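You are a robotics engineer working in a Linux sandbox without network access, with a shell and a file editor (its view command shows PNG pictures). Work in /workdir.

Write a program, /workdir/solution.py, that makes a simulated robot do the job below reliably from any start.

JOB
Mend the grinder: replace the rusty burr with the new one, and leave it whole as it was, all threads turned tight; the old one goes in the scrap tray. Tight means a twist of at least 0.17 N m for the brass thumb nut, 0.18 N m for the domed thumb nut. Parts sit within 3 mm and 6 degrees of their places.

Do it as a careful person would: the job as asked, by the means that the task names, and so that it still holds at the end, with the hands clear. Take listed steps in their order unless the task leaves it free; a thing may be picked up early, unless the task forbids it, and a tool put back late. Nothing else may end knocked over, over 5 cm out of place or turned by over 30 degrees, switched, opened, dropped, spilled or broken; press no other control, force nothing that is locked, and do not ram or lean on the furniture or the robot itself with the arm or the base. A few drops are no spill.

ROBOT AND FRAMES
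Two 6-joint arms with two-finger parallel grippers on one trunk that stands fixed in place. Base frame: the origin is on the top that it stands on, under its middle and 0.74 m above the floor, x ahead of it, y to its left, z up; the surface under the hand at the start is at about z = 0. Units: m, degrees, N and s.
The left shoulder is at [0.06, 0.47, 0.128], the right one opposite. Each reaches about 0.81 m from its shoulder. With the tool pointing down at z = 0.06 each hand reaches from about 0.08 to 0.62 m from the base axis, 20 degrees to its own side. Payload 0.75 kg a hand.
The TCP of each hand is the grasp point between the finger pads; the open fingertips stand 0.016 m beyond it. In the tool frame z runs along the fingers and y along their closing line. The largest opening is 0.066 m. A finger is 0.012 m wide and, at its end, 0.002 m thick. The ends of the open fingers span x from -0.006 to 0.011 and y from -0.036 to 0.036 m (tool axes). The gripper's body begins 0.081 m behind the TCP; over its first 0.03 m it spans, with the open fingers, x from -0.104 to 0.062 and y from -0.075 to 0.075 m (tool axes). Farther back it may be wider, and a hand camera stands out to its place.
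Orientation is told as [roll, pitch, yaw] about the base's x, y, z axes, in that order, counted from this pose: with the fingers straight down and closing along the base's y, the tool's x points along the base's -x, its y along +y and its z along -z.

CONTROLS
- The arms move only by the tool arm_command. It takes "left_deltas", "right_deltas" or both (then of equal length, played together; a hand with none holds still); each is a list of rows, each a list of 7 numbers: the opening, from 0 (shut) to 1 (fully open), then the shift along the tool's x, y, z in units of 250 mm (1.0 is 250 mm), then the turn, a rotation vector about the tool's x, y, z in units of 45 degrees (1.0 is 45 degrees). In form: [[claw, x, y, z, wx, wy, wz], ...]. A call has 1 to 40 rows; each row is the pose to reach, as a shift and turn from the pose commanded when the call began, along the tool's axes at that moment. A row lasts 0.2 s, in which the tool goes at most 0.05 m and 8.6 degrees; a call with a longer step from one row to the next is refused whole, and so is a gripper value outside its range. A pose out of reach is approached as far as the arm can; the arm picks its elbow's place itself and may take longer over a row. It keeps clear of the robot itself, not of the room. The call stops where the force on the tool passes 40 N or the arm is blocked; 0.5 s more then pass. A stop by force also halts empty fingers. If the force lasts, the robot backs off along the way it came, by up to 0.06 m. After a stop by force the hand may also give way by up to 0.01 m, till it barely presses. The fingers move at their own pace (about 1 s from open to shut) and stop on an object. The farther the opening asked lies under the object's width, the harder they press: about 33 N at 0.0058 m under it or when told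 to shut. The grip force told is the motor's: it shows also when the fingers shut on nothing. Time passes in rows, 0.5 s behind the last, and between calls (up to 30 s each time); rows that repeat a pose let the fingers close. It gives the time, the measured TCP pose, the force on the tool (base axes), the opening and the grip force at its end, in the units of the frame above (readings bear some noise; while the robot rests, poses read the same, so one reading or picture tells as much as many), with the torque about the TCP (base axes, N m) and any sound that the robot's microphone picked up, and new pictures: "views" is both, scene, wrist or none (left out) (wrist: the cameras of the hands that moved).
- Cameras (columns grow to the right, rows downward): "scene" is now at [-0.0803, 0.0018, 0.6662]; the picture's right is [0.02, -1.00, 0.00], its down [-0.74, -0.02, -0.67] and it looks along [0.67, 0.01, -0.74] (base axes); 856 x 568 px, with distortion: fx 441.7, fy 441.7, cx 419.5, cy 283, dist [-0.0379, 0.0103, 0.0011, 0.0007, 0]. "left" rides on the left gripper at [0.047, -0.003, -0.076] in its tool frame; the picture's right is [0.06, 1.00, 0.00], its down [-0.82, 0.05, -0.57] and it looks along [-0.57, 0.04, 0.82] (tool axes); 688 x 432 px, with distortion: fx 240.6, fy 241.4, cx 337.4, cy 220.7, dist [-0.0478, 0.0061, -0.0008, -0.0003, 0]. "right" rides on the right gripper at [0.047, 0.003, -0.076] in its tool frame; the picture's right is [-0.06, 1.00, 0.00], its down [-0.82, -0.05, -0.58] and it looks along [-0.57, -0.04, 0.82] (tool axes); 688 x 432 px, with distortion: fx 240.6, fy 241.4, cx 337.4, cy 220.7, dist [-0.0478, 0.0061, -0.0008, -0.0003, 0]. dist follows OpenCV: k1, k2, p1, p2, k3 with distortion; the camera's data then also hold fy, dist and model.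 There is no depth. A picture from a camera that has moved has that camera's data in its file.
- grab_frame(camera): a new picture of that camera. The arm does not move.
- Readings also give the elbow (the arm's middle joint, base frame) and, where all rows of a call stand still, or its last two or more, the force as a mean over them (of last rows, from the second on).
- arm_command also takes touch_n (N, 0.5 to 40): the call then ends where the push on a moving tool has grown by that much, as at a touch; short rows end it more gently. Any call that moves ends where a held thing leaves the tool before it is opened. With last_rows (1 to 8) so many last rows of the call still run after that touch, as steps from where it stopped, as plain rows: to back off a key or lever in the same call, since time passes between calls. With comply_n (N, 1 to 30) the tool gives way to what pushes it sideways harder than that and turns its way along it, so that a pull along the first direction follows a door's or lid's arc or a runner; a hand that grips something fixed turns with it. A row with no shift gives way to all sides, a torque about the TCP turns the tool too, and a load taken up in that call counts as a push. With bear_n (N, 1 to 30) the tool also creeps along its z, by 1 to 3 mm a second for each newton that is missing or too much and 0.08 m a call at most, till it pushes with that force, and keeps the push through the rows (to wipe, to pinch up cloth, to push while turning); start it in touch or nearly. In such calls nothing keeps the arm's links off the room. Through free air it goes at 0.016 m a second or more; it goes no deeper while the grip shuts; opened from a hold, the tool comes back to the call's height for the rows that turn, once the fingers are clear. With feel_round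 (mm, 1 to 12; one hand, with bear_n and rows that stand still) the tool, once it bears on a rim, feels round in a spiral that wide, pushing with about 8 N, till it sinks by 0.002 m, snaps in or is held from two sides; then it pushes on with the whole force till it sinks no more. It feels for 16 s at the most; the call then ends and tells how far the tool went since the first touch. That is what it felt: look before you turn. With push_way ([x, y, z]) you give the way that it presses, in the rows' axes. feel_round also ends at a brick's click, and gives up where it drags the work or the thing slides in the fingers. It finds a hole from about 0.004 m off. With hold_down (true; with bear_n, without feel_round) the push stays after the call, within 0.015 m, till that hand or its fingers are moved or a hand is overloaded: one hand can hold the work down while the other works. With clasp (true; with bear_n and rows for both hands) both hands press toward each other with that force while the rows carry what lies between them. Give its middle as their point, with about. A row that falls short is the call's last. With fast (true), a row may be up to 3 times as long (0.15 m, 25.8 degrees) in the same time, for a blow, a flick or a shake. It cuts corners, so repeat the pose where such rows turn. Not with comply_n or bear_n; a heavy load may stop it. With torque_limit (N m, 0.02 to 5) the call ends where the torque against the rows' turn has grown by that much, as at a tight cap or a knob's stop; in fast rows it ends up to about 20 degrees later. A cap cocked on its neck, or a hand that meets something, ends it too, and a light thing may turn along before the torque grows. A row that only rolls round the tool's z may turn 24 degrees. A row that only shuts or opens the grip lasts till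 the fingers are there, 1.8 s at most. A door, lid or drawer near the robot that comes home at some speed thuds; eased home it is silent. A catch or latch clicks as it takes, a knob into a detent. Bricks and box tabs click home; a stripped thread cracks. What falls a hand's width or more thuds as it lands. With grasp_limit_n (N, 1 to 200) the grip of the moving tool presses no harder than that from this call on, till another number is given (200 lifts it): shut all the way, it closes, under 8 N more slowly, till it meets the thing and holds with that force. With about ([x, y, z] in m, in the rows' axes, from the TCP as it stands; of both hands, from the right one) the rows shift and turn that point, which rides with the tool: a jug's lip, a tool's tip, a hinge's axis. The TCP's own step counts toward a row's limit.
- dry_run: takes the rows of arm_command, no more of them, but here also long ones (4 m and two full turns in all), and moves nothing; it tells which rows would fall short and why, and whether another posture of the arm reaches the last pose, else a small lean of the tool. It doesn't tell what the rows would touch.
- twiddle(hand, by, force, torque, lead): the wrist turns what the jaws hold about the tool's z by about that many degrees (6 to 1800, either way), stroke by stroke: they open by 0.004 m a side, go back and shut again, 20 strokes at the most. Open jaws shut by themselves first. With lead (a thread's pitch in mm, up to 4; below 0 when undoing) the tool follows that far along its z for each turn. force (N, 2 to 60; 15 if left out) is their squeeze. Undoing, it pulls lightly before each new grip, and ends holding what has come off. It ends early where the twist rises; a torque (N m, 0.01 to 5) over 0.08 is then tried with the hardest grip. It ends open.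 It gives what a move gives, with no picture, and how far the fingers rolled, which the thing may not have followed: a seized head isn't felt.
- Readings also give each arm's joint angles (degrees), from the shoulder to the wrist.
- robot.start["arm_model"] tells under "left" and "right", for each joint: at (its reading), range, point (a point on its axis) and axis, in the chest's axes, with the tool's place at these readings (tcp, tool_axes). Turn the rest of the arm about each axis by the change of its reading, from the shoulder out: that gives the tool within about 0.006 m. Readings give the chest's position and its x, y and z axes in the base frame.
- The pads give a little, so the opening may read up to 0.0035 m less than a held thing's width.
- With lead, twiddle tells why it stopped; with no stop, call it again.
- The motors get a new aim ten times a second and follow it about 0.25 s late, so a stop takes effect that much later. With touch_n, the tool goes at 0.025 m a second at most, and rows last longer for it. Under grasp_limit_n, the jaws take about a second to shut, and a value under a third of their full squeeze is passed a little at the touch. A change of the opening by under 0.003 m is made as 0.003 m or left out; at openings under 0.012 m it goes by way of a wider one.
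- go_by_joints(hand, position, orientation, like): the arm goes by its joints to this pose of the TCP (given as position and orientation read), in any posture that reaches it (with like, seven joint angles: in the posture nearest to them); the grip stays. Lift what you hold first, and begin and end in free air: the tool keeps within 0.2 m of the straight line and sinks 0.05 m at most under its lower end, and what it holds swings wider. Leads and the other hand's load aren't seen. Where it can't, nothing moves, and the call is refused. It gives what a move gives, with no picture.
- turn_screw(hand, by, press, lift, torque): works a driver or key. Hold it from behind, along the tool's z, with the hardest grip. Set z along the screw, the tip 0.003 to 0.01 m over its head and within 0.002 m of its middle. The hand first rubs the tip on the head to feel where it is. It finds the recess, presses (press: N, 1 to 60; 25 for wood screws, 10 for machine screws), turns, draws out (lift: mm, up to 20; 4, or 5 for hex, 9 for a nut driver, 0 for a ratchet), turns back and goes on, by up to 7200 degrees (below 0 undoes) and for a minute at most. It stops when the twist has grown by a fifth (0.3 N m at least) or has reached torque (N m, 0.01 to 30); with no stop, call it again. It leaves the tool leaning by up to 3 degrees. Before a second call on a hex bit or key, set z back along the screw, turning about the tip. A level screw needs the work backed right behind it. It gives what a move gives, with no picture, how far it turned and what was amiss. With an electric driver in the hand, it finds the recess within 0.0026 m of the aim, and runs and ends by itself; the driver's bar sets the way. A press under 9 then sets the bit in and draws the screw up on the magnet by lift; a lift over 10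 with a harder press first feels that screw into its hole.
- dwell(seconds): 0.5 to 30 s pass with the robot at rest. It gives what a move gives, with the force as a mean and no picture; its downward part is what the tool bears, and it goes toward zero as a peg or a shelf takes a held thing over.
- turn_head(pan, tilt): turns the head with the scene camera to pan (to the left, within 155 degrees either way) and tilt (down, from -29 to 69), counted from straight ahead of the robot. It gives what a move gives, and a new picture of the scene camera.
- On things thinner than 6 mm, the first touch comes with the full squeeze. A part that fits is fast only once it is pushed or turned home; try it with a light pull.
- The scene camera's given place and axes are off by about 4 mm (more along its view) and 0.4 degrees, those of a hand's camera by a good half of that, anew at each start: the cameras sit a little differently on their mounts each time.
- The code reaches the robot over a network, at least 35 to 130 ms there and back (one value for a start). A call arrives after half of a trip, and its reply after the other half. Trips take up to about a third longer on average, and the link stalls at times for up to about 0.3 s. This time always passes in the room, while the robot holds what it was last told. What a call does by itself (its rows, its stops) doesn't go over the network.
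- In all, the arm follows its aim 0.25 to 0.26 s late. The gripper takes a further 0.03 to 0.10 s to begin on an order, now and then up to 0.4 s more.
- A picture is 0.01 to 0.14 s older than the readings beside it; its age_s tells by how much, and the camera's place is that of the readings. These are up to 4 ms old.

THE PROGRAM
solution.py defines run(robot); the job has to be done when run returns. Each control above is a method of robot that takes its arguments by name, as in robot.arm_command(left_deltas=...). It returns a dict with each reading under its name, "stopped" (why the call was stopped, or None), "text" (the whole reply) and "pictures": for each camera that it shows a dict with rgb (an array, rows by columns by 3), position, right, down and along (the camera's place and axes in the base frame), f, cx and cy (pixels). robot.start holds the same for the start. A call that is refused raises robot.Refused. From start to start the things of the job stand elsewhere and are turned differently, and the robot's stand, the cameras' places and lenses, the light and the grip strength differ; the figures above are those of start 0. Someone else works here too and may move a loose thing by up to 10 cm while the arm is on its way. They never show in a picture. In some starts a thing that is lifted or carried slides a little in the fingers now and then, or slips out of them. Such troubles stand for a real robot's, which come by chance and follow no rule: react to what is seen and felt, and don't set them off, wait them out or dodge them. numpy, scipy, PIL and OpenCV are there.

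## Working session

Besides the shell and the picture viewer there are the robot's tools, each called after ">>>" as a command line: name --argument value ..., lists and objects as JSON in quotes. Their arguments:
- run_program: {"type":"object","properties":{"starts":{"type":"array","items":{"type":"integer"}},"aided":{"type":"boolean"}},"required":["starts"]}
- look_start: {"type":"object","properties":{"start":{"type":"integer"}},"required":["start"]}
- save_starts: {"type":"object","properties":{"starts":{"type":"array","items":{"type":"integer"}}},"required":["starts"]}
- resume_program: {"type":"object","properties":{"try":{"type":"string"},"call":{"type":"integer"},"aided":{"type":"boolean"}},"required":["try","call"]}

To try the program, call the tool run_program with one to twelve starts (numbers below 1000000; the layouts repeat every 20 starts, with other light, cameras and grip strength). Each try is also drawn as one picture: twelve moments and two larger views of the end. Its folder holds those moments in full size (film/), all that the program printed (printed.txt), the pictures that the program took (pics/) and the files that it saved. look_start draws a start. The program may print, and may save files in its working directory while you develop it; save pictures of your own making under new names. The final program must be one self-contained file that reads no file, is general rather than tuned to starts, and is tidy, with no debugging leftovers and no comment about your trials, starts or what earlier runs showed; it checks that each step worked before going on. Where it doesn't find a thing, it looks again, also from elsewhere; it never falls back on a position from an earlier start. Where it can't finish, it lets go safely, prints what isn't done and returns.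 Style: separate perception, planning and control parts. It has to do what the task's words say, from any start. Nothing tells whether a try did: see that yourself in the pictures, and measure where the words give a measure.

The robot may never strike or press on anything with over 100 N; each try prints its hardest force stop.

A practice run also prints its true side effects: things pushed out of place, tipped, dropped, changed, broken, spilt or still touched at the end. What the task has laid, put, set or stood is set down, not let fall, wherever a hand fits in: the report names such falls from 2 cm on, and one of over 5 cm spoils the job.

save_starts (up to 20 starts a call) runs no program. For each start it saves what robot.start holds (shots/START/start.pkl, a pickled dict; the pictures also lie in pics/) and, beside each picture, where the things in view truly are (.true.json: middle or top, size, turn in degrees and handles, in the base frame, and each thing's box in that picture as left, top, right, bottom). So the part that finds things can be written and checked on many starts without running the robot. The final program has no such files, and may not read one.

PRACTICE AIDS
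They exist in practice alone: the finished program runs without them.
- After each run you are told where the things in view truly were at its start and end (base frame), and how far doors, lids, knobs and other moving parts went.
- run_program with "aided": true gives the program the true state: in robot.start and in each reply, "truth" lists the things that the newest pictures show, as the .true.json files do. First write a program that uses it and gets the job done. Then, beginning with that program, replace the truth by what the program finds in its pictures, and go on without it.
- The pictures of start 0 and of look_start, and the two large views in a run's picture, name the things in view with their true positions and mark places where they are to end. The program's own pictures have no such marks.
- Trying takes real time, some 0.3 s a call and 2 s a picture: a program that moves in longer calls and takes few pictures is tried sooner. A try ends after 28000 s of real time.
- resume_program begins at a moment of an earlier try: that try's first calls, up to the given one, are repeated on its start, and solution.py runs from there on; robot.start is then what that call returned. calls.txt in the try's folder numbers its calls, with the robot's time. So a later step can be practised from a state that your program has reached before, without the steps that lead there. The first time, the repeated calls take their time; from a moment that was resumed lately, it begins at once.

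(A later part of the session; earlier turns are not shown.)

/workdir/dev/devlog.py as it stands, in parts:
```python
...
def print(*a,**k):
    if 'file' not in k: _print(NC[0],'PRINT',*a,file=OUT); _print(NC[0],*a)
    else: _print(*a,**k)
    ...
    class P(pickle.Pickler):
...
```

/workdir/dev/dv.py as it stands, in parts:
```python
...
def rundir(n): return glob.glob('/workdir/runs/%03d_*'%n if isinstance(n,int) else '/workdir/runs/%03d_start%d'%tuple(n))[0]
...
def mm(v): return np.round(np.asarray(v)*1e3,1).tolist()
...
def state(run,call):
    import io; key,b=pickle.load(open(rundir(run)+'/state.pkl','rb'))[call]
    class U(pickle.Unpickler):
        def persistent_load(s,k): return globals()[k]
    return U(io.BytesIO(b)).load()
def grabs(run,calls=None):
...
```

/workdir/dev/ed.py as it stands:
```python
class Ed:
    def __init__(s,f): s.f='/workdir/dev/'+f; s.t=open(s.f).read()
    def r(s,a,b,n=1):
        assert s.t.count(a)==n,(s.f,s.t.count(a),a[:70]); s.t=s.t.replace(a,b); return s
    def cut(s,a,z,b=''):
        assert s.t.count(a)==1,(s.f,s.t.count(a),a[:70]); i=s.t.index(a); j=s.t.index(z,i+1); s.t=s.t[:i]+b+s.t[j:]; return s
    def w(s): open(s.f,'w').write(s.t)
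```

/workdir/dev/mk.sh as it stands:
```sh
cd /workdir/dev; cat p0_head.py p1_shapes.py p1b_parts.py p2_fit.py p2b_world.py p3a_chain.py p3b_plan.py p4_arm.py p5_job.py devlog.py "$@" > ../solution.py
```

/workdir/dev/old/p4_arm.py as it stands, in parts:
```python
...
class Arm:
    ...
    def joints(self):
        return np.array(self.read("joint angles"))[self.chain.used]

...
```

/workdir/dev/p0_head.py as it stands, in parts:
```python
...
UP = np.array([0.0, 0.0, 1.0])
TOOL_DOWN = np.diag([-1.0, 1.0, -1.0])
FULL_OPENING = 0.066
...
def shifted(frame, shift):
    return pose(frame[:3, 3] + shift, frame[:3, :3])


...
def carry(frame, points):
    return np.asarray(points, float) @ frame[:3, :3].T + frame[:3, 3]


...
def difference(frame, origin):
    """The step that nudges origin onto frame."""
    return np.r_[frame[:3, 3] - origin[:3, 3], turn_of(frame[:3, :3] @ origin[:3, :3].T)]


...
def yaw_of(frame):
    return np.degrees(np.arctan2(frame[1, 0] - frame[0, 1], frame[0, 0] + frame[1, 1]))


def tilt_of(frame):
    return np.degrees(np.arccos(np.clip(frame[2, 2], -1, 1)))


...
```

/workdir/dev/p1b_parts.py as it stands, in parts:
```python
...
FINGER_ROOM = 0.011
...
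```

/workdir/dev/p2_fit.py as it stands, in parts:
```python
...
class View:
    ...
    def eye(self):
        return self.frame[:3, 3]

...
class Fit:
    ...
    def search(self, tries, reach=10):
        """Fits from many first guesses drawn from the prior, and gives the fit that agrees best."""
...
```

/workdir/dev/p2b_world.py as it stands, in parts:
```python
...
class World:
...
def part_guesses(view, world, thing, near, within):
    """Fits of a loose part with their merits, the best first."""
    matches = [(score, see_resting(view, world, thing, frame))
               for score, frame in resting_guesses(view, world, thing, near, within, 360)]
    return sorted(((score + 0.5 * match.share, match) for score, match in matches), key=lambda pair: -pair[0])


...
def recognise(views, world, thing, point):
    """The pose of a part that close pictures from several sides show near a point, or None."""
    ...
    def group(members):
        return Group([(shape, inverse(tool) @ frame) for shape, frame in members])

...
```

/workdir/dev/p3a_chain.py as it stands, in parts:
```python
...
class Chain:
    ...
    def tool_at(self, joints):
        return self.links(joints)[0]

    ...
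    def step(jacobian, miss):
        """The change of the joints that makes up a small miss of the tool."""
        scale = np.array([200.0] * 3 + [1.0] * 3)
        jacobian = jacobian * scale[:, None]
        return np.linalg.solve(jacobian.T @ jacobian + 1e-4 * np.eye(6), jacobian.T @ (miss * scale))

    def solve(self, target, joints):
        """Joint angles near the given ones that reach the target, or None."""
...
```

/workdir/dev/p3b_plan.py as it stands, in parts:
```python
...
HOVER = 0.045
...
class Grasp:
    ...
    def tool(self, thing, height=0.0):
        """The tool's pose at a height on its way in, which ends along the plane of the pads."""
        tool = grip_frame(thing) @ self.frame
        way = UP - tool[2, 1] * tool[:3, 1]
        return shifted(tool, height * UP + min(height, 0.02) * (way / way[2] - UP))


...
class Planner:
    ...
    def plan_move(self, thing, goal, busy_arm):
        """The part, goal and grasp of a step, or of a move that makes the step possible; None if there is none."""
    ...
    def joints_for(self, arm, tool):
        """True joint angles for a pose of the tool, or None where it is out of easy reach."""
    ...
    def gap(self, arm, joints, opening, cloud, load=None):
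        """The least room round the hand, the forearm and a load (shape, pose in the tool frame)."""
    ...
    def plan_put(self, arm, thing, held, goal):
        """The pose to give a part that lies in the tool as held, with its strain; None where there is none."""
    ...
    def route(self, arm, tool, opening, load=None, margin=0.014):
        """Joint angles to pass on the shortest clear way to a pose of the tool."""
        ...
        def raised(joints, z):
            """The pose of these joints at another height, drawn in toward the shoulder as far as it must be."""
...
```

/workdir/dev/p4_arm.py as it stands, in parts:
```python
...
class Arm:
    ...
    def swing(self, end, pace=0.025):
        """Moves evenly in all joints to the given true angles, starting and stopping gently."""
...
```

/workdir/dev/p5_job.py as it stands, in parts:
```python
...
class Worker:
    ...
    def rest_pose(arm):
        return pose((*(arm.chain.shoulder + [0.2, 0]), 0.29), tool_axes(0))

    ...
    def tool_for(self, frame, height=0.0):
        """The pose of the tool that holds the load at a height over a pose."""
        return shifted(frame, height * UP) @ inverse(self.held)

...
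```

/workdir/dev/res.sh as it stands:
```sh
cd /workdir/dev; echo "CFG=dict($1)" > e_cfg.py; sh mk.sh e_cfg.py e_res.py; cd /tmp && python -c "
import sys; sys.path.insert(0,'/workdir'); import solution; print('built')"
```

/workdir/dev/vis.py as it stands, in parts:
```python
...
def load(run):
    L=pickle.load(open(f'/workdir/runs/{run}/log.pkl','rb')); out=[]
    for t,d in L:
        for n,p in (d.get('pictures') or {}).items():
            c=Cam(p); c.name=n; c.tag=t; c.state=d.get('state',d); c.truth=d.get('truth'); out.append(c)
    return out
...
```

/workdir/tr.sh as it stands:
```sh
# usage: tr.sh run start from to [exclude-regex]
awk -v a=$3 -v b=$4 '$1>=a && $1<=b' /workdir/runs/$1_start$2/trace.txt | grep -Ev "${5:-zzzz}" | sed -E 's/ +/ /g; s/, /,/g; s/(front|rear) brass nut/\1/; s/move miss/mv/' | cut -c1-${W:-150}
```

```bash
cd /workdir/dev; grep -v "^ " /workdir/runs/033_start14/printed.txt | cut -c1-150 | head -50; W=170 sh ../tr.sh 033 14 368 410 | head -70
```

```text
271 DROP rear brass nut [0.4, 0.3, 0.1]
273 Setback: the rear brass nut slipped out of the hand
369 DROP rusty burr [0.35, -0.03, 0.23]
371 Setback: the rusty burr slipped out of the hand
473 Setback: the rusty burr is not where it should be
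520 Setback: the rusty burr is not where it should be
568 Setback: the rusty burr is not where it should be
623 Setback: the rusty burr is not where it should be
692 Setback: the rusty burr is not where it should be
752 Setback: the rusty burr is not where it should be
795 Setback: the rusty burr is not where it should be
838 Setback: the rusty burr is not where it should be
942 Setback: the rusty burr is not where it should be
990 Setback: the rusty burr is not where it should be
1087 Setback: the rusty burr is not where it should be
1151 Setback: the rusty burr is not where it should be
1204 Setback: the rusty burr is not where it should be
1264 Setback: the rusty burr is not where it should be
1316 Setback: the rusty burr is not where it should be
1431 Setback: the rusty burr is not where it should be
1504 Setback: the rusty burr is not where it should be
1504 Not finished: too much went wrong. Not in place: domed nut, crank, front brass nut, rear brass nut, hopper, rusty burr, new burr.
1507 cpu 1181
368 load 0.62/43#1 H [12.9,-0.0,39.9] rel [-1.8,-1.7,89.5] [-0.7,0.6,1.6] TRUE d=[1,-1,1] tilt 0 yaw -89.0
369 PRINT DROP rusty burr [0.35,-0.03,0.23]
370 >> heard: thud,thud
371 PRINT Setback: the rusty burr slipped out of the hand
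371 WITHDRAW
374 mv [-1.4,-1.0,4.6] p [345.6,-31.5,260.0] F [-3.5,-5.6,-2.8] Tz 0.01 w 21.1/0
374 FIND rusty burr ([347,-28,183],2,-5) t 678.7
375 travel right miss [-0.8,1.6,2.0] q [56.0,29.0,56.0,1.0,98.0,-5.0] p [334.1,-57.9,190.7] F [-4.0,-6.4,-2.3] Tz 0.01 w 21.1/0
377 guesses rusty burr [('0.87 0.60/58',([344,-39,11],0,0)),('0.76 0.43/40',([429,120,12],0,0)),('0.76 0.66/51',([165,-62,20],112,1))] TRUE d=[4,-3,-7] tilt 25 yaw -93.0
378 travel right miss [-1.8,-1.0,-4.9] q [51.0,23.0,83.0,11.0,65.0,-44.0] p [347.4,-60.7,99.2] F [3.9,5.0,-1.0] Tz 0.01 w 65.9/0
380 travel right miss [1.2,-0.0,2.2] q [54.0,10.0,107.0,6.0,35.0,-11.0] p [329.6,-75.9,98.3] F [3.1,4.9,-0.6] Tz 0.06 w 65.9/0
381 recognise rusty burr None TRUE d=[-340,36,-36] tilt 25 yaw -93.0 at [0.34,-0.036,0.036]
382 travel right miss [-4.5,-0.7,-2.8] q [-2.0,-30.0,106.0,2.0,105.0,-2.0] p [255.6,-470.8,287.2] F [1.1,0.8,-2.9] Tz 0.01 w 65.9/0
383 guesses rusty burr [('0.77 0.75/72',([224,1,35],113,180)),('0.76 0.53/50',([344,-40,12],0,0)),('0.76 0.61/19',([376,266,13],0,0))] TRUE d=[-132,37,-8] tilt 25 yaw -93
384 guesses rusty burr [('0.79 0.67/14',([372,263,12],0,0)),('0.74 0.61/57',([346,362,12],0,0)),('0.72 0.51/48',([341,-41,12],0,0))] TRUE d=[32,299,-7] tilt 25 yaw -93.0 
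385 guesses rusty burr [('0.76 0.54/50',([347,-38,11],0,0)),('0.73 0.51/44',([365,52,98],3,0)),('0.70 0.59/44',([406,187,34],105,-83))] TRUE d=[7,-2,-8] tilt 25 yaw -93.0
386 travel left miss [1.4,1.0,-3.6] q [47.0,45.0,32.0,2.0,101.0,49.0] p [434.2,70.6,160.6] F [-7.5,7.3,-3.9] Tz -0.01 w 31.1/0
388 guesses rusty burr [('0.68 0.64/44',([345,99,120],93,1)),('0.66 0.62/48',([549,148,22],118,-179)),('0.65 0.60/57',([549,66,22],119,-180))] TRUE d=[23,135,83] tilt 25 
390 travel left miss [-1.0,2.3,-0.2] q [28.0,6.0,95.0,2.0,78.0,-30.0] p [401.5,290.9,164.0] F [5.6,-2.5,0.9] Tz -0.03 w 65.9/0
391 guesses rusty burr [('0.79 0.62/32',([259,303,33],111,1)),('0.72 0.55/34',([259,289,33],110,1)),('0.66 0.54/43',([261,219,35],111,1))] TRUE d=[-64,339,-9] tilt 25 yaw
392 travel left miss [0.4,-0.0,2.9] q [53.0,-23.0,125.0,2.0,76.0,-5.0] p [203.0,283.6,167.1] F [2.2,-3.3,1.0] Tz 0.0 w 65.9/0
393 guesses rusty burr [('0.81 0.65/50',([321,270,33],116,-179)),('0.80 0.64/51',([320,288,33],116,-178)),('0.73 0.58/50',([320,250,34],116,-179))] TRUE d=[-35,306,-11] t
394 travel left miss [1.3,2.2,-4.5] q [68.0,-2.0,109.0,15.0,63.0,-54.0] p [162.8,114.4,148.2] F [-1.3,4.3,0.0] Tz -0.07 w 65.9/0
395 guesses rusty burr [('0.58 0.52/49',([241,92,117],97,-180)),('0.57 0.51/38',([231,108,120],108,89)),('0.55 0.38/18',([288,92,121],107,-102))] TRUE d=[-116,128,78] til
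396 travel left miss [-1.3,-1.4,-3.0] q [-1.0,-29.0,106.0,3.0,102.0,2.0] p [258.4,468.5,287.0] F [0.4,-0.9,-2.4] Tz 0.0 w 65.9/0
397 travel right miss [-0.0,-2.8,-1.9] q [63.0,-1.0,105.0,0.0,80.0,2.0] p [215.4,-165.0,158.3] F [-1.5,-3.9,-0.4] Tz -0.01 w 65.9/0
398 guesses rusty burr [('0.83 0.48/45',([347,-32,12],0,0)),('0.74 0.54/34',([328,-46,34],107,71)),('0.64 0.56/53',([250,-7,119],106,-178))] TRUE d=[7,4,-7] tilt 25 yaw -
399 travel right miss [0.1,1.6,-1.3] q [42.0,23.0,71.0,1.0,89.0,12.0] p [404.9,-149.0,158.9] F [-3.7,-4.1,-1.3] Tz 0.02 w 65.9/0
400 guesses rusty burr [('0.79 0.43/40',([341,-34,11],0,0)),('0.72 0.69/47',([554,-246,23],124,-179)),('0.69 0.61/45',([553,-172,22],124,-178))] TRUE d=[1,2,-7] tilt 25 y
401 travel right miss [-2.2,0.9,0.3] q [21.0,-16.0,120.0,1.0,78.0,-10.0] p [308.0,-372.1,160.5] F [4.0,1.6,0.1] Tz 0.02 w 65.9/0
402 guesses rusty burr [('0.77 0.67/51',([317,-268,35],113,-92)),('0.73 0.62/50',([334,-268,35],113,-92)),('0.72 0.59/51',([350,-268,35],113,-92))] TRUE d=[-22,-248,-8] t
403 travel right miss [1.0,-0.0,-2.0] q [-1.0,-28.0,105.0,1.0,106.0,-1.0] p [261.1,-470.1,288.0] F [2.1,0.4,-2.8] Tz 0.01 w 65.9/0
404 travel left miss [-1.6,0.8,1.7] q [1.0,-26.0,127.0,2.0,77.0,3.0] p [281.3,466.8,166.0] F [0.9,-0.2,1.1] Tz -0.01 w 65.9/0
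405 guesses rusty burr [('0.61 0.55/47',([324,295,33],104,-178)),('0.60 0.41/39',([305,299,33],112,96)),('0.55 0.33/22',([333,300,34],107,83))] TRUE d=[-33,331,-7] tilt 2
406 travel left miss [3.8,1.0,-7.1] q [59.0,19.0,60.0,2.0,100.0,2.0] p [291.2,86.7,247.1] F [-3.1,5.7,-3.8] Tz 0.06 w 65.9/0
407 fix [1.2,-0.3,-0.0] [-0.1,-0.1,0.2] 0.84 224 w142
407 fix [1.1,-0.2,-0.0] [-0.1,-0.1,0.2] 0.84 224 w142
407 guesses rusty burr [('0.85 0.71/32',([291,76,150],178,-119)),('0.65 0.50/21',([438,61,32],108,-179)),('0.63 0.39/13',([435,131,32],109,179))] TRUE d=[-50,112,97] tilt
408 travel left miss [-0.2,-1.3,1.4] q [60.0,19.0,66.0,2.0,94.0,2.0] p [291.3,77.9,216.5] F [3.3,-5.1,3.0] Tz 0.02 w 65.9/0
409 fix [-1.0,-0.5,-0.6] [-0.0,0.2,-0.1] 0.87 218 w142
409 fix [-0.9,0.1,-0.8] [-0.3,0.2,-0.1] 0.96 241 w173
410 travel left miss [-0.6,-1.6,-0.9] q [77.0,23.0,67.0,-27.0,97.0,107.0] p [251.1,55.4,202.2] F [-0.1,-1.1,2.0] Tz 0.06 w 65.9/0
```

```bash
cd /workdir/dev; export OMP_NUM_THREADS=1 OPENBLAS_NUM_THREADS=1; cat t58.py; echo; cat t56.py; echo; grep recognise /workdir/runs/033_start14/trace.txt | grep -v None | cut -c1-150 | head -8; W=170 sh ../tr.sh 033 14 466 476;  python t58.py "(33,14)" "[377,379,381]" "[0.34,-0.036,0.03]"
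```

```text
from dv import *
run=eval(sys.argv[1]); V=grabs(run,eval(sys.argv[2])); p=np.array(eval(sys.argv[3])); ims=[]
for v in V:
    u=v.project(p)
    if v.sees(u[None])[0] or 0<u[0]<680 and 0<u[1]<430:
        r=int(240*.04/np.linalg.norm(v.eye-p)); x,y=int(u[0]),int(u[1]); 
        if x-r<0 or y-r<0: continue
        im=cv2.resize(v.rgb[y-r:y+r,x-r:x+r,::-1],(240,240),interpolation=cv2.INTER_CUBIC); cv2.putText(im,'%d %.2f'%(v.i,np.linalg.norm(v.eye-p)),(3,15),0,.5,(0,0,255),1); ims.append(im)
grid(ims[:15],5)

from dv import *
import time
run=eval(sys.argv[1]); c=int(sys.argv[2]); w=state(run,c); W=w.world; th=[t for t in W.things if t.name.startswith(sys.argv[3])][0]
def fr(F): return None if F is None else (np.round(carry(F,th.kind.shape.middle)*1e3).astype(int).tolist(),round(tilt_of(F)),round(yaw_of(F)))
V=grabs(run,range(c,c+int(sys.argv[4]))); best=None
for v in V:
    t=time.time(); G=part_guesses(v,W,th,th.last[:3,3],.2); print(v.i,'%.0fs'%(time.time()-t),[('%.2f %.2f/%d'%(m,f.share,f.count),fr(f.frame)) for m,f in G[:2]]); v.m=G[0] if G else (0,None)
V.sort(key=lambda v:-v.m[0]); t=time.time(); F=recognise(V[:2],W,th,carry(V[0].m[1].frame,th.kind.shape.middle)); print(fr(F),time.time()-t)
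grid([draw(v,[outline_in(v,th.kind.shape,v.m[1].frame,W.solids(th))],k=.75,gam=.7) for v in V[:3]],3,'/workdir/pics/z%d.png'%run[1])

19    recognise new burr ([210, 240, 13], 0, 0) TRUE d=[-2, 3, 0] tilt 0 yaw 142.0
283    recognise rear brass nut ([396, 301, 13], 0, 0) TRUE d=[0, 4, 1] tilt 0 yaw -93.0
467    recognise rusty burr ([295, 71, 138], 177, -150) TRUE d=[-46, 108, 85] tilt 25 yaw -93.0 at [0.34, -0.036, 0.036]
515    recognise rusty burr ([290, 76, 146], 178, -87) TRUE d=[-51, 112, 92] tilt 25 yaw -93.0 at [0.34, -0.036, 0.036]
563    recognise rusty burr ([290, 75, 146], 178, -95) TRUE d=[-51, 112, 92] tilt 25 yaw -93.0 at [0.34, -0.036, 0.036]
618    recognise rusty burr ([290, 75, 145], 178, -89) TRUE d=[-50, 111, 92] tilt 25 yaw -93.0 at [0.34, -0.036, 0.036]
687    recognise rusty burr ([289, 72, 142], 178, -90) TRUE d=[-51, 109, 89] tilt 25 yaw -93.0 at [0.34, -0.036, 0.036]
746    recognise rusty burr ([295, 72, 142], 178, -169) TRUE d=[-45, 108, 89] tilt 25 yaw -93.0 at [0.34, -0.036, 0.036]
466 travel left miss [-1.0,0.7,-1.6] q [75.0,13.0,89.0,-28.0,71.0,85.0] p [268.2,62.4,169.9] F [1.5,-6.0,1.4] Tz 0.1 w 65.9/0
467 fix [1.3,-0.3,0.5] [-0.1,-0.1,0.1] 0.83 138 w82
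467 fix [1.4,-0.3,0.5] [-0.1,-0.0,0.1] 0.83 138 w82
467 recognise rusty burr ([295,71,138],177,-150) TRUE d=[-46,108,85] tilt 25 yaw -93.0 at [0.34,-0.036,0.036]
467 BRING rusty burr tray t 960.6
467 TAKE rusty burr left lean 48 t 960.6
471 travel left miss [-0.3,0.8,2.4] q [46.0,-0.0,115.0,56.0,38.0,-76.0] p [294.0,80.3,169.6] F [0.5,0.5,1.6] Tz -0.11 w 41.1/0
472 fix [-3.4,-2.2,-1.4] [0.2,0.3,-0.4] 0.91 149 w100
472 fix [-3.5,-2.3,-1.6] [0.1,0.2,-0.4] 0.95 154 w107
472 sight rusty burr False 0.65/22#0 [294.6,70.9,138.1] tl 177 TRUE d=[-46,108,85] tilt 25 yaw -93.0 at [0.34,-0.036,0.036]
473 fix [-0.2,-0.2,-0.2] [-0.0,-0.0,0.0] 0.93 151 w100
473 fix [-0.3,-0.3,-0.4] [-0.1,-0.1,-0.0] 0.95 154 w104
473 sight rusty burr False 0.33/23#0 [294.6,70.9,138.1] tl 177 TRUE d=[-46,108,85] tilt 25 yaw -93.0 at [0.34,-0.036,0.036]
473 PRINT Setback: the rusty burr is not where it should be
473 WITHDRAW
475 mv [-0.7,0.7,-1.9] p [288.9,80.0,195.0] F [0.4,-0.9,-2.8] Tz 0.15 w 41.1/0
475 FIND rusty burr ([295,71,138],177,-150) t 982.3
```

View /workdir/pics/z.png

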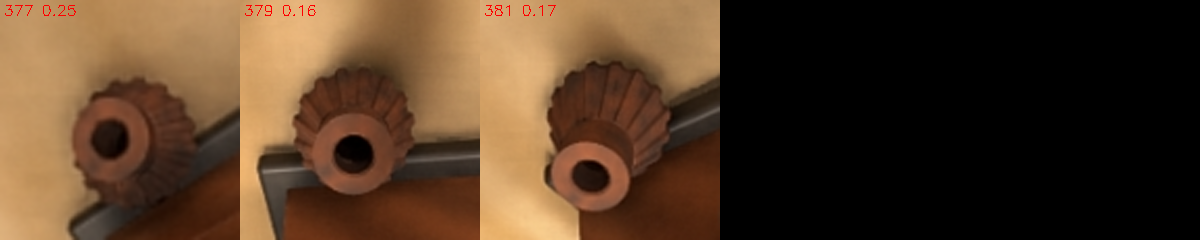

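```bash
cd /workdir/dev; export OMP_NUM_THREADS=1 OPENBLAS_NUM_THREADS=1; python - <<'E'
from ed import Ed
Ed('p1b_parts.py').r("falls=(90, 180), handles=((0, 0, 0.010),))","falls=(30, 90, 150, 180), handles=((0, 0, 0.010),))").r("falls=(90, 180), handles=((0, 0, 0.0105),))","falls=(30, 90, 150, 180), handles=((0, 0, 0.0105),))").r("falls=(107, 180)","falls=(24, 107, 180)").w()
E
cat > t65.py <<'E'
from dv import *
import time
run=eval(sys.argv[1]); c=int(sys.argv[2]); w=state(run,c); W=w.world; th=[t for t in W.things if t.name.startswith(sys.argv[3])][0]
def fr(F): return None if F is None else (np.round(carry(F,th.kind.shape.middle)*1e3).astype(int).tolist(),round(tilt_of(F)),round(yaw_of(F)))
for v in grabs(run,eval(sys.argv[4])):
    t=time.time(); G=part_guesses(v,W,th,th.last[:3,3],.2); print(v.i,'%.0fs'%(time.time()-t),[('%.2f %.2f/%d'%(m,f.share,f.count),fr(f.frame)) for m,f in G[:4]])
if len(sys.argv)>5:
    t=time.time(); F=recognise(grabs(run,eval(sys.argv[5])),W,th,np.array(eval(sys.argv[6]))); print(fr(F),time.time()-t)
    if F is not None:
        th.frame=F; w.planner.turnings={}; p=w.planner.plan_move(th,'tray' if th is W.old_burr else 'aside',None); print(p and (p[0].name,p[1],p[2].arm.side,tilt_of(TOOL_DOWN@p[2].tool(th)[:3,:3])))
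E
python t65.py "(33,14)" 374 rusty "[377,398]" "[379,381]" "[.344,-.039,.03]" & python t65.py "(33,10)" 78 domed "[81]"; wait; python t58.py "(33,10)" "[81,83,85]" "[0.235,0.153,0.025]"; grep -n "def detect" -A48 p2_fit.py
```

```text
81 3s [('0.94 0.95/21', ([281, 77, 130], 5, 0)), ('0.92 0.91/40', ([399, 114, 28], 90, 60)), ('0.86 0.58/53', ([236, 151, 24], 31, 162)), ('0.71 0.59/51', ([312, -4, 149], 45, 1))]
377 2s [('0.95 0.71/70', ([344, -33, 34], 23, -99)), ('0.76 0.43/40', ([429, 120, 29], 0, 0)), ('0.76 0.66/51', ([181, -62, 14], 112, 1)), ('0.70 0.40/38', ([341, -47, 36], 23, 80))]
398 2s [('1.07 0.78/72', ([344, -29, 34], 23, -99)), ('0.84 0.69/66', ([247, 68, 123], 20, 81)), ('0.82 0.55/36', ([319, 67, 123], 22, 99)), ('0.81 0.60/57', ([264, 38, 136], 20, 81))]
([343, -33, 37], 22, -99) 3.7048728466033936
('rusty burr', 'tray', 'right', np.float64(1.9899413232879941))
216:def detect(view, shape, rests, spots, pitch, obstacles=(), keep=8, tile=0.08, apart=40, face_on=False):
217-    """Tries a shape in each resting pose at each spot; gives the best distinct poses with their scores.
218-
219-    With face_on, poses that show it from the edge are left out: a plate would then suit any straight line.
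220-    """
221-    spots = spots[view.sees(view.project(spots), -20) & ((spots - view.eye) @ view.frame[:3, 2] > 0.04)]
222-    if not len(spots):
223-        return []
224-    distance = np.percentile(np.linalg.norm(spots - view.eye, axis=1), 20)
225-    maps = edge_maps(view, int(np.clip(round(0.5 * pitch * view.focal[0] / distance), 1, 6)))
226-    height, width = view.covered.shape
227-    scores = np.zeros((len(spots), len(rests)))
228-    tiles = np.unique(np.floor(spots / tile), axis=0, return_inverse=True)[1].ravel()
229-    for members in (np.flatnonzero(tiles == label) for label in range(tiles.max() + 1)):
230-        centre = spots[members].mean(0)
231-        for index, rest in enumerate(rests):
232-            eye = carry(inverse(rest), view.eye - centre)
233-            if face_on and eye[2] < 0.3 * np.linalg.norm(eye):
234-                continue
235-            outline = placed(rest, shape.outline(eye))
236-            outline = outline[::max(1, len(outline) // 50)]
237-            points = centre + outline[:, :3]
238-            along = view.project(points + 1e-4 * outline[:, 3:6]) - view.project(points)
239-            way = np.round(np.arctan2(along[:, 0], -along[:, 1]) * 8 / np.pi).astype(int)
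240-            layer = np.where(outline[:, 6] == 0, 16 + way % 16, (way + 8 * (outline[:, 6] < 0)) % 16)
241-            pixels = view.project(spots[members, None] + outline[:, :3]) + 0.5
242-            seen = view.sees(pixels)
243-            u, v = np.moveaxis(np.clip(pixels, 0, [width - 1, height - 1]).astype(int), -1, 0)
244-            scores[members, index] = (maps[layer, v, u] * seen).sum(1) / np.maximum(seen.sum(1), 0.75 * len(outline))
245-    if obstacles:
246-        scores[hidden_by(obstacles, view.eye, spots + max(0.008, shape.radius / 3) * UP)] = 0
247-    found = []
248-    while len(found) < keep and scores.max() > 0:
249-        spot, index = np.unravel_index(np.argmax(scores), scores.shape)
250-        found.append((scores[spot, index], shifted(rests[index], spots[spot])))
251-        alike = [np.linalg.norm(difference(rest, rests[index])[3:]) < apart for rest in rests]
252-        scores[np.ix_(np.linalg.norm(spots - spots[spot], axis=1) < 0.015, alike)] = 0
253-    return found
254-
255-
```

View /workdir/pics/z.png

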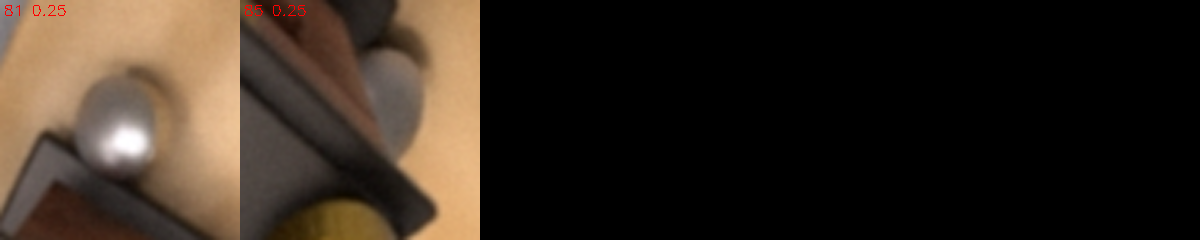

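```bash
cd /workdir/dev; export OMP_NUM_THREADS=1 OPENBLAS_NUM_THREADS=1; grep -n "no clear way" /workdir/runs/0[23]*/trace.txt | cut -c1-170; for s in 2 3; do n=$(grep "no clear way" /workdir/runs/033_start$s/trace.txt | head -1 | awk '{print $1}'); W=170 sh ../tr.sh 033 $s $((n-3)) $n fix; done; python - <<'E'
import glob,re,collections
for f in sorted(glob.glob('/workdir/runs/0[23][0-9]*/trace.txt')):
    q=[(float(re.search(r' q \[([^\]]*)\]',l).group(1).split(',')[2]),int(l.split()[0])) for l in open(f) if ' travel ' in l and ' q [' in l]
    if q and min(q)[0]<32: print(f.split('/')[3],sorted(q)[:4])
E
```

```text
/workdir/runs/033_start2/trace.txt:507:577 PRINT Setback: the right arm has no clear way to [ 0.44  -0.232  0.077]
/workdir/runs/033_start3/trace.txt:536:588 PRINT Setback: the left arm has no clear way to [0.394 0.12  0.075]
/workdir/runs/033_start3/trace.txt:560:615 PRINT Setback: the left arm has no clear way to [ 0.14  -0.003  0.062]
/workdir/runs/033_start3/trace.txt:581:633 PRINT Setback: the left arm has no clear way to [0.395 0.116 0.075]
/workdir/runs/033_start3/trace.txt:605:661 PRINT Setback: the left arm has no clear way to [ 0.14  -0.003  0.062]
575 mv [0.2,-0.4,-2.8] p [191.6,-97.0,49.1] F [-0.2,0.6,-3.8] Tz 0.09 w 23.2/33
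576 load 0.79/52#6 H [10.0,0.2,18.5] rel [-131.8,-94.6,-60.8] [18.9,-87.2,19.9] TRUE d=[-5,1,-3] tilt 90 yaw 114.0
577 mv [-0.2,0.3,-0.1] p [191.4,-96.7,53.5] F [-0.6,0.1,-4.1] Tz 0.1 w 23.2/33
577 PRINT Setback: the right arm has no clear way to [ 0.44 -0.232 0.077]
577 WITHDRAW
586 travel left miss [-0.9,-0.6,1.6] q [17.0,12.0,120.0,67.0,51.0,-117.0] p [393.6,218.8,81.4] F [1.8,0.0,1.8] Tz -0.15 w 65.7/0
587 recognise rear ([391,120,12],0,0) TRUE d=[-4,6,0] tilt 0 yaw -65.0
587 BRING rear seat t 1051.2
587 TAKE rear left lean 20 t 1051.2
588 PRINT Setback: the left arm has no clear way to [0.394 0.12 0.075]
588 WITHDRAW
021_start18 [(15.0, 1039), (19.0, 842), (32.0, 763), (35.0, 781)]
022_start42 [(21.0, 552), (29.0, 207), (34.0, 533), (36.0, 556)]
022_start46 [(30.0, 125), (34.0, 118), (34.0, 403), (37.0, 116)]
022_start56 [(31.0, 18), (32.0, 221), (38.0, 4), (40.0, 778)]
022_start59 [(27.0, 215), (34.0, 818), (36.0, 557), (40.0, 4)]
025_start1 [(23.0, 375), (24.0, 8), (35.0, 370), (38.0, 104)]
025_start12 [(22.0, 83), (22.0, 87), (27.0, 89), (38.0, 4)]
025_start13 [(27.0, 362), (28.0, 8), (29.0, 304), (36.0, 94)]
025_start15 [(16.0, 919), (27.0, 921), (34.0, 671), (35.0, 81)]
025_start4 [(24.0, 399), (29.0, 205), (30.0, 350), (37.0, 4)]
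025_start7 [(31.0, 201), (41.0, 4), (42.0, 514), (46.0, 516)]
025_start9 [(19.0, 893), (21.0, 891), (36.0, 273), (38.0, 4)]
028_start7 [(30.0, 494), (44.0, 491), (46.0, 507), (58.0, 489)]
030_start4 [(28.0, 356), (42.0, 348), (47.0, 346), (48.0, 377)]
032_start15 [(15.0, 86), (19.0, 443), (20.0, 543), (27.0, 250)]
033_start10 [(2.0, 96), (19.0, 94), (42.0, 4), (52.0, 90)]
033_start14 [(29.0, 488), (29.0, 1337), (32.0, 386), (32.0, 1447)]
033_start2 [(31.0, 215), (36.0, 636), (41.0, 4), (42.0, 918)]
033_start3 [(20.0, 593), (23.0, 621), (23.0, 638), (25.0, 684)]
```

```bash
cd /workdir/dev; export OMP_NUM_THREADS=1 OPENBLAS_NUM_THREADS=1; W=150 sh ../tr.sh 033 3 575 700 "fix|guesses|mv |travel|load|move" | head -50; python - <<'E'
from dv import *
S=pickle.load(open(rundir((33,3))+'/state.pkl','rb')); print([(k,v[0]) for k,v in S.items() if 570<k<700])
w=state((33,3),587); P=w.planner; W=w.world; th=W.nuts[1]; print(W.body[:3,3],yaw_of(W.body),w.arms[0].chain.limits.tolist())
P.turnings={}
t,goal,g=P.plan_move(th,'seat',w.busy); arm=g.arm; tool=g.tool(th,HOVER); op=g.girth+FINGER_ROOM
cloud=W.cloud(); end=P.joints_for(arm,tool); st=arm.joints+arm.offsets
print(st,end,P.gap(arm,st,op,cloud),P.gap(arm,end,op,cloud))
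for h in (0,.022,.045,.06,.08,.1,.12,.15): 
    j=P.joints_for(arm,g.tool(th,h)); print(h,j if j is None else (j.round(),P.gap(arm,j,op,W.cloud(th))))
E
```

```text
575 PRINT Setback: the rear slipped out of the hand
575 WITHDRAW
577 FIND rear ([392,117,245],1,81) t 1028.7
587 recognise rear ([391,120,12],0,0) TRUE d=[-4,6,0] tilt 0 yaw -65.0
587 BRING rear seat t 1051.2
587 TAKE rear left lean 20 t 1051.2
588 PRINT Setback: the left arm has no clear way to [0.394 0.12 0.075]
588 WITHDRAW
592 take_in True ([292,110,12],0,-1) ([351,110,12],0,0)
601 survey [-11.1,1.9,0.0] ([291,109,12],0,1) [[-0.3,0.1,-0.1,-1.3,2.1,-0.8],[2.6,0.5,-0.6,-3.8,-2.2,-3.7]]
601 BRING rear seat t 1105.7
601 TAKE rear left lean 20 t 1105.7
605 sight rear True 0.89/72#0 [392.8,118.1,11.8] tl 0 TRUE d=[-2,4,0] tilt 0 yaw -65.0
607 sight rear True 0.78/59#0 [392.8,118.1,11.5] tl 0 TRUE d=[-2,4,-1] tilt 0 yaw -65.0
609 sight rear True 0.80/61#0 [392.7,118.5,11.4] tl 0 TRUE d=[-2,4,-1] tilt 0 yaw -65.0
615 PRINT Setback: the left arm has no clear way to [ 0.14 -0.003 0.062]
615 WITHDRAW
617 >> stopped in row 1 (left hand): the held thing left the tool; the commanded pose is now the measured one
620 take_in True ([291,109,12],0,-1) ([351,109,12],0,0)
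628 survey [-11.1,1.7,0.0] ([291,109,12],0,1) [[-0.3,0.1,-0.1,-1.1,2.1,-0.9],[2.6,0.5,-0.7,-3.9,-2.2,-3.7]]
628 FIND rear ([393,118,52],0,0) t 1171.1
632 recognise rear ([392,116,11],0,0) TRUE d=[-4,3,-1] tilt 0 yaw -60.0
632 BRING rear seat t 1182.5
632 TAKE rear left lean 20 t 1182.5
633 PRINT Setback: the left arm has no clear way to [0.395 0.116 0.075]
633 WITHDRAW
637 take_in True ([291,109,12],0,-1) ([351,109,12],0,0)
645 survey [-11.1,1.5,0.0] ([291,109,12],0,0) [[-0.3,0.1,-0.1,-1.1,2.1,-1.0],[2.7,0.5,-0.6,-3.9,-2.1,-3.6]]
645 BRING rear seat t 1240.5
645 TAKE rear left lean 20 t 1240.5
649 sight rear True 0.89/71#0 [393.1,115.7,11.2] tl 0 TRUE d=[-3,3,-1] tilt 0 yaw -60.0
651 sight rear True 0.74/56#0 [393.1,116.0,11.2] tl 0 TRUE d=[-3,3,-1] tilt 0 yaw -60.0
653 sight rear True 0.78/59#0 [393.2,116.3,11.5] tl 0 TRUE d=[-3,3,0] tilt 0 yaw -60.0
661 PRINT Setback: the left arm has no clear way to [ 0.14 -0.003 0.062]
661 WITHDRAW
667 feel miss [-0.5,1.3,-0.3] p [242.5,281.2,68.1] F [-2.9,2.8,-0.5] Tz -0.09 w 24.5/33
668 feel miss [0.6,-0.7,1.0] p [243.5,279.2,63.1] F [1.3,0.2,1.5] Tz -0.05 w 24.5/33
669 feel miss [-0.1,0.1,0.2] p [242.9,280.0,57.3] F [1.5,0.0,1.5] Tz -0.06 w 24.5/33
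670 feel miss [-0.1,-0.2,-0.1] p [242.8,279.7,51.2] F [-0.1,-0.1,1.5] Tz -0.09 w 24.5/33
671 feel miss [-0.1,-0.4,0.2] p [242.9,279.5,45.4] F [0.4,0.6,2.2] Tz -0.05 w 24.5/34
672 feel miss [0.7,-0.6,0.0] p [243.6,279.3,39.5] F [1.0,0.3,1.5] Tz -0.1 w 24.5/33
673 feel miss [-0.2,0.1,-0.6] p [242.8,280.0,36.4] F [0.7,0.3,1.9] Tz -0.08 w 24.5/34
674 feel miss [-0.7,0.3,-0.4] p [242.3,280.2,33.4] F [1.7,-1.1,1.5] Tz -0.08 w 24.5/33
675 feel miss [-0.6,0.2,0.5] p [242.4,280.2,31.4] F [-3.1,1.4,-0.3] Tz -0.04 w 24.5/33
676 feel miss [0.7,-0.6,1.0] p [243.6,279.3,29.4] F [0.3,0.6,4.8] Tz -0.03 w 24.5/33
677 feel miss [0.6,-0.7,3.3] p [243.5,279.2,29.2] F [-0.7,1.7,12.8] Tz -0.06 w 24.5/33
677 lowered -0.2 p [243.5,279.2,29.2] F [-0.7,1.7,12.8] Tz -0.06 w 24.5/33
681 sight rear True 0.89/68#0 [240.6,279.1,11.2] tl 0 TRUE d=[-4,2,-1] tilt 0 yaw -59.0
683 take_in True ([291,109,12],0,-1) ([351,109,12],0,0)
691 survey [-11.2,1.5,0.0] ([291,109,12],0,0) [[-0.4,0.1,-0.1,-1.0,2.1,-1.1],[2.7,0.5,-0.6,-4.0,-2.2,-3.6]]
[(575, ('withdraw',)), (577, ('rear brass nut', 'find')), (587, ('rear brass nut', 'seat')), (588, ('withdraw',)), (601, ('rear brass nut', 'seat')), (615, ('withdraw',)), (628, ('rear brass nut', 'find')), (632, ('rear brass nut', 'seat')), (633, ('withdraw',)), (645, ('rear brass nut', 'seat')), (661, ('withdraw',)), (691, ('rear brass nut', 'find')), (697, ('rear brass nut', 'seat'))]
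[0.2907 0.1126 0.012 ] 0.6048704903523114 [[-175.0, 175.0], [-104.0, 70.0], [2.0, 178.0], [-175.0, 175.0], [-105.0, 126.0], [-175.0, 175.0]]
[  16.4266   12.2312  119.4735   65.8993   53.5297 -117.5793] [40.9925 40.077  60.7581 13.0406 94.446  40.209 ] 0.021225249394774437 0.016054295003414154
0 (array([41., 43., 65., 13., 88., 39.]), np.float64(0.002746128669018813))
0.022 (array([41., 41., 63., 13., 91., 39.]), np.float64(0.014590015634894371))
0.045 (array([41., 40., 61., 13., 94., 40.]), np.float64(0.016054295003414154))
0.06 (array([41., 39., 59., 13., 97., 41.]), np.float64(0.018769484013319016))
0.08 (array([ 41.,  39.,  56.,  13., 100.,  42.]), np.float64(0.015782728791236877))
0.1 (array([ 41.,  39.,  53.,  13., 104.,  42.]), np.float64(0.023755842819809914))
0.12 (array([ 41.,  39.,  49.,  14., 107.,  43.]), np.float64(0.029373668134212494))
0.15 (array([ 41.,  40.,  42.,  14., 114.,  45.]), np.float64(0.034161292016506195))
```

```bash
cd /workdir/dev; export OMP_NUM_THREADS=1 OPENBLAS_NUM_THREADS=1; cat > t66.py <<'E'
from dv import *
import time
def tryit(P,arm,tool,op,load):
    t=time.time()
    try: r=P.route(arm,tool,op,load); print('ok %.1fs'%(time.time()-t),[(q.round().tolist(),mm(arm.chain.tool_at(q)[:3,3])) for q in r])
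    except Trouble as e:
        print(e,'%.1fs'%(time.time()-t)); cloud=P.world.cloud()
        for q in (arm.joints+arm.offsets,P.joints_for(arm,tool)):
            F=arm.chain.tool_at(q); out=[]
            for h in np.arange(0,.25,.02):
                j=arm.chain.solve(shifted(F,h*UP),q); out.append(None if j is None else (int(j[2]),int(j[4]),int(1e3*P.gap(arm,j,op,cloud,load))))
            print('  ',q.round(),out)
w=state((33,3),587); P=w.planner; W=w.world; th=W.nuts[1]; P.turnings={}
t,goal,g=P.plan_move(th,'seat',w.busy); print(goal); tryit(P,g.arm,g.tool(th,HOVER),g.girth+FINGER_ROOM,None)
for run,c,goal in (((33,3),615,'between'),((33,3),615,'aside'),((33,2),577,'aside')):
    w=state(run,c); P=w.planner; P.turnings={}; arm=w.busy; put=P.plan_put(arm,w.load,w.held,goal)
    tryit(P,arm,w.tool_for(put[1],HOVER),arm.width,(w.load.kind.shape,w.held))
E
python t66.py
```

```text
between
the left arm has no clear way to [0.394 0.12  0.075] 5.0s
   [  16.   12.  119.   66.   54. -118.] [(119, 53, 21), (118, 55, 15), (116, 56, 23), (115, 58, 36), (113, 60, 49), (111, 62, 50), (108, 64, 50), (105, 67, 50), (103, 69, 50), (99, 71, 51), (96, 74, 60), (92, 76, 69), (88, 79, 80)]
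   [41. 40. 61. 13. 94. 40.] [(60, 94, 16), (58, 97, 18), (55, 100, 15), (52, 104, 27), (47, 108, 28), (42, 112, 32), (36, 117, 39), (27, 123, 46), None, None, None, None, None]
the left arm has no clear way to [ 0.14  -0.003  0.062] 4.3s
   [41. 42. 62. 13. 91. 39.] [(62, 91, 13), (60, 94, 13), (58, 97, 14), (55, 100, 14), (51, 104, 19), (47, 107, 27), (42, 112, 30), (36, 116, 36), (27, 123, 43), None, None, None, None]
   [ 82.  44.  56.  -3. 100.  -8.] [(55, 99, 10), (53, 103, 10), (50, 106, 10), (46, 110, 10), (42, 114, 10), (36, 118, 10), (28, 124, 10), None, None, None, None, None, None]
ok 3.3s [([41.0, 41.0, 37.0, 15.0, 117.0, 46.0], [395.8, 118.4, 191.3]), ([37.0, 1.0, 122.0, 13.0, 73.0, 32.0], [243.4, 280.0, 74.2])]
the right arm has no clear way to [ 0.44  -0.232  0.077] 9.2s
   [ 86.   8. 124. -52.  41. -82.] [(124, 40, 19), (122, 43, 33), (121, 45, 33), (119, 48, 33), (117, 51, 33), (115, 54, 33), (112, 57, 33), (109, 60, 33), (106, 63, 33), (103, 66, 33), (100, 69, 33), (96, 73, 32), (92, 76, 33)]
   [ 45.  45.  62. -33. 108. 135.] [(61, 108, 31), (60, 110, 34), (58, 113, 35), (55, 115, 38), (53, 118, 40), (49, 121, 43), (45, 124, 46), (40, 127, 48), (34, 131, 50), (23, 136, 50), None, None, None]
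```

```bash
cd /workdir/dev; export OMP_NUM_THREADS=1 OPENBLAS_NUM_THREADS=1; python - <<'E'
from ed import Ed
Ed('p3b_plan.py').r("""            ways.append([raised(joints, z) for joints in (start, (start + end) / [4, 2, 2, 2, 2, 2], end)])
""","""            detours = [[raised((start + end) / [4, 2, 2, 2, 2, 2], z)], [np.mean(folded, 0)], folded]
            ways += [[raised(start, z), *detour, raised(end, z)] for detour in detours]
""").r("""        ways = [[]]
""","""        ways, folded = [[]], [np.r_[joints[0], FOLDED, joints[5]] for joints in (start, end)]
""").r("""STEEP_LEANS = (48, -38, 38, -28, 25, -15, 0)
""","""STEEP_LEANS = (48, -38, 38, -28, 25, -15, 0)
FOLDED = (-15, 98, 0, 97)       # the four middle joints of an arm that is drawn in and up
""").r("""                if joints is not None and self.gap(arm, joints, FULL_OPENING, cloud) > margin:
""","""                if joints is not None and joints[2] > 28 and self.gap(arm, joints, FULL_OPENING, cloud) > margin:
""").w()
Ed('p3a_chain.py').r("yield joints + self.step(jacobian, miss)","yield joints + self.step(jacobian, miss, 0.01)").r("def step(jacobian, miss):","def step(jacobian, miss, damping=1e-4):").r("+ 1e-4 * np.eye(6)","+ damping * np.eye(6)").w()
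E
python t66.py; python - <<'E'
from dv import *
for c in (97,99,100):
    w=state((33,10),c); arm=w.busy
    def send(steps,openings=None,**o):
        S=[np.eye(4)]+steps; d=np.array([difference(b,a) for a,b in zip(S,S[1:])]); print(c,len(steps),'max mm',(1e3*np.linalg.norm(d[:,:3],axis=1)).round()[:8],'deg',np.linalg.norm(d[:,3:],axis=1).max().round(1))
    arm.send=send; print(arm.joints.round(),arm.offsets.round(1))
    r=w.planner.route(arm,w.rest_pose(arm),.066); print([q.round().tolist() for q in r]); arm.swing(r[0],.032)
E
```

```text
between
ok 2.0s [([16.0, 8.0, 117.0, 62.0, 56.0, -111.0], [393.6, 218.8, 115.5]), ([29.0, -15.0, 98.0, 0.0, 97.0, -39.0], [303.8, 336.5, 270.3]), ([41.0, 39.0, 55.0, 13.0, 101.0, 42.0], [394.4, 120.1, 115.5]), ([41.0, 40.0, 61.0, 13.0, 94.0, 40.0], [394.4, 120.1, 75.5])]
the left arm has no clear way to [ 0.14  -0.003  0.062] 9.3s
   [41. 42. 62. 13. 91. 39.] [(62, 91, 13), (60, 94, 13), (58, 97, 14), (55, 100, 14), (51, 104, 19), (47, 107, 27), (42, 112, 30), (36, 116, 36), (27, 123, 43), None, None, None, None]
   [ 82.  44.  56.  -3. 100.  -8.] [(55, 99, 10), (53, 103, 10), (50, 106, 10), (46, 110, 10), (42, 114, 10), (36, 118, 10), (28, 124, 10), None, None, None, None, None, None]
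ok 1.6s [([41.0, 39.0, 50.0, 13.0, 106.0, 43.0], [395.8, 118.4, 141.3]), ([39.0, -15.0, 98.0, 0.0, 97.0, 35.0], [276.0, 295.2, 270.3]), ([37.0, -5.0, 115.0, 12.0, 86.0, 35.0], [243.4, 280.0, 141.3]), ([37.0, 1.0, 122.0, 13.0, 73.0, 32.0], [243.4, 280.0, 74.2])]
ok 3.3s [([86.0, 5.0, 123.0, -48.0, 44.0, -87.0], [191.4, -96.7, 77.5]), ([86.0, -15.0, 98.0, 0.0, 97.0, -82.0], [80.7, -193.3, 270.1]), ([45.0, -15.0, 98.0, 0.0, 97.0, 135.0], [254.7, -272.3, 270.1]), ([45.0, 45.0, 62.0, -33.0, 108.0, 135.0], [440.0, -232.4, 77.5]), ([45.0, 45.0, 62.0, -33.0, 108.0, 135.0], [440.0, -232.4, 77.5])]
[ 44.  58.   2.  39. 122. -82.] [ 2.4  0.5 -0.4 -3.5 -1.3 -1.2]
[[0.0, -29.0, 105.0, -0.0, 104.0, -0.0]]
97 30 max mm [12. 23. 18. 18. 23. 28. 27. 24.] deg 5.5
[ 44.  58.   3.  38. 122. -83.] [ 2.4  0.5 -0.4 -3.5 -1.3 -1.2]
[[0.0, -29.0, 105.0, -0.0, 104.0, -0.0]]
99 30 max mm [11. 20. 18. 19. 24. 27. 26. 23.] deg 5.5
[ 43.  59.   2.  38. 123. -82.] [ 2.4  0.5 -0.4 -3.5 -1.3 -1.2]
[[0.0, -29.0, 105.0, -0.0, 104.0, -0.0]]
100 29 max mm [11. 24. 19. 19. 25. 29. 28. 24.] deg 5.6
```

```bash
cd /workdir/dev; python - <<'E'
from ed import Ed
Ed('p2b_world.py').r("""    cover: "Thing" = None       # the part that has to come off before it can be seen or reached
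""","""    cover: "Thing" = None       # the part that has to come off before it can be seen or reached
    finds: tuple = ()           # the points at which it was taken to be since it got lost
""").w()
Ed('p5_job.py').r("""            if all(np.linalg.norm(point - other) > 0.02 for other in checked):
                checked.append(point)
""","""            if count_near(checked, point) < 1 and count_near(thing.finds, point) < 2:
                checked.append(point)
""").r("""                thing.frame = recognise(views, world, thing, point)
                if thing.frame is not None:
                    return True
        return False
""","""                thing.frame = recognise(views, world, thing, point)
                if thing.frame is not None:
                    thing.finds += (point,)
                    return True
        thing.finds = ()
        return False
""").r("thing.last = thing.cover = None","thing.last, thing.cover, thing.finds = None, None, ()").r("near, within)[:2]:","near, within)[:3]:").w()
Ed('p0_head.py').r("""def nearest_axes(""","""def count_near(points, point):
    return sum(np.linalg.norm(point - other) < 0.02 for other in points)


def nearest_axes(""").w()
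E
sh res.sh "run='033_start10',call=78,key=('crank','aside'),drops=[],bad=8"
```

```text
built
```

>>> resume_program --try "033_start10" --call 78 --aided true

```text
start 10: the program ran to its end; ended at 429 s after 155 calls; force stops 0; side effects: cm crank is still touched; picture: runs/037_start10/film.png
truly, at the start (base frame, m): grounds drawer middle [0.271, 0.06, 0.045], turned -90.0 degrees; burr middle [0.337, 0.204, 0.03], turned 71.0 degrees; iron hopper middle [0.295, 0.06, 0.124], turned -90.0 degrees; crank middle [0.295, 0.017, 0.169], turned -90.0 degrees; brass thumb nut middle [0.238, 0.117, 0.109], turned -90.0 degrees; brass thumb nut middle [0.352, 0.003, 0.109], turned -90.0 degrees; domed thumb nut middle [0.295, 0.06, 0.173], turned -90.0 degrees; rusty burr middle [0.295, 0.06, 0.115], turned -90.0 degrees; scrap top [0.28, -0.365, 0.004], turned -90.0 degrees; coffee grinder middle [0.295, 0.06, 0.092], turned -90.0 degrees; grinder parts board middle [0.355, 0.06, 0.006], turned -90.0 degrees; scrap tray middle [0.28, -0.365, 0.011], turned -90.0 degrees
truly, at the end (base frame, m): grounds drawer middle [0.272, 0.055, 0.045], turned -88.0 degrees; burr middle [0.337, 0.203, 0.03], turned 71.0 degrees; iron hopper middle [0.295, 0.056, 0.124], turned -88.0 degrees; crank middle [0.297, 0.011, 0.199], turned -87.0 degrees; brass thumb nut middle [0.236, 0.111, 0.109], turned -88.0 degrees; brass thumb nut middle [0.354, 0.001, 0.109], turned -88.0 degrees; domed thumb nut middle [0.422, 0.204, 0.022], turned -44.0 degrees; rusty burr middle [0.295, 0.056, 0.115], turned -88.0 degrees; scrap top [0.28, -0.365, 0.004], turned -90.0 degrees; coffee grinder middle [0.295, 0.056, 0.092], turned -88.0 degrees; grinder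 parts board middle [0.355, 0.059, 0.006], turned -90.0 degrees; scrap tray middle [0.28, -0.365, 0.011], turned -90.0 degrees; grinder leaflet middle [0.67, 0.062, 0.133], turned -91.0 degrees
233 done 0 0
233 cpu 84
```

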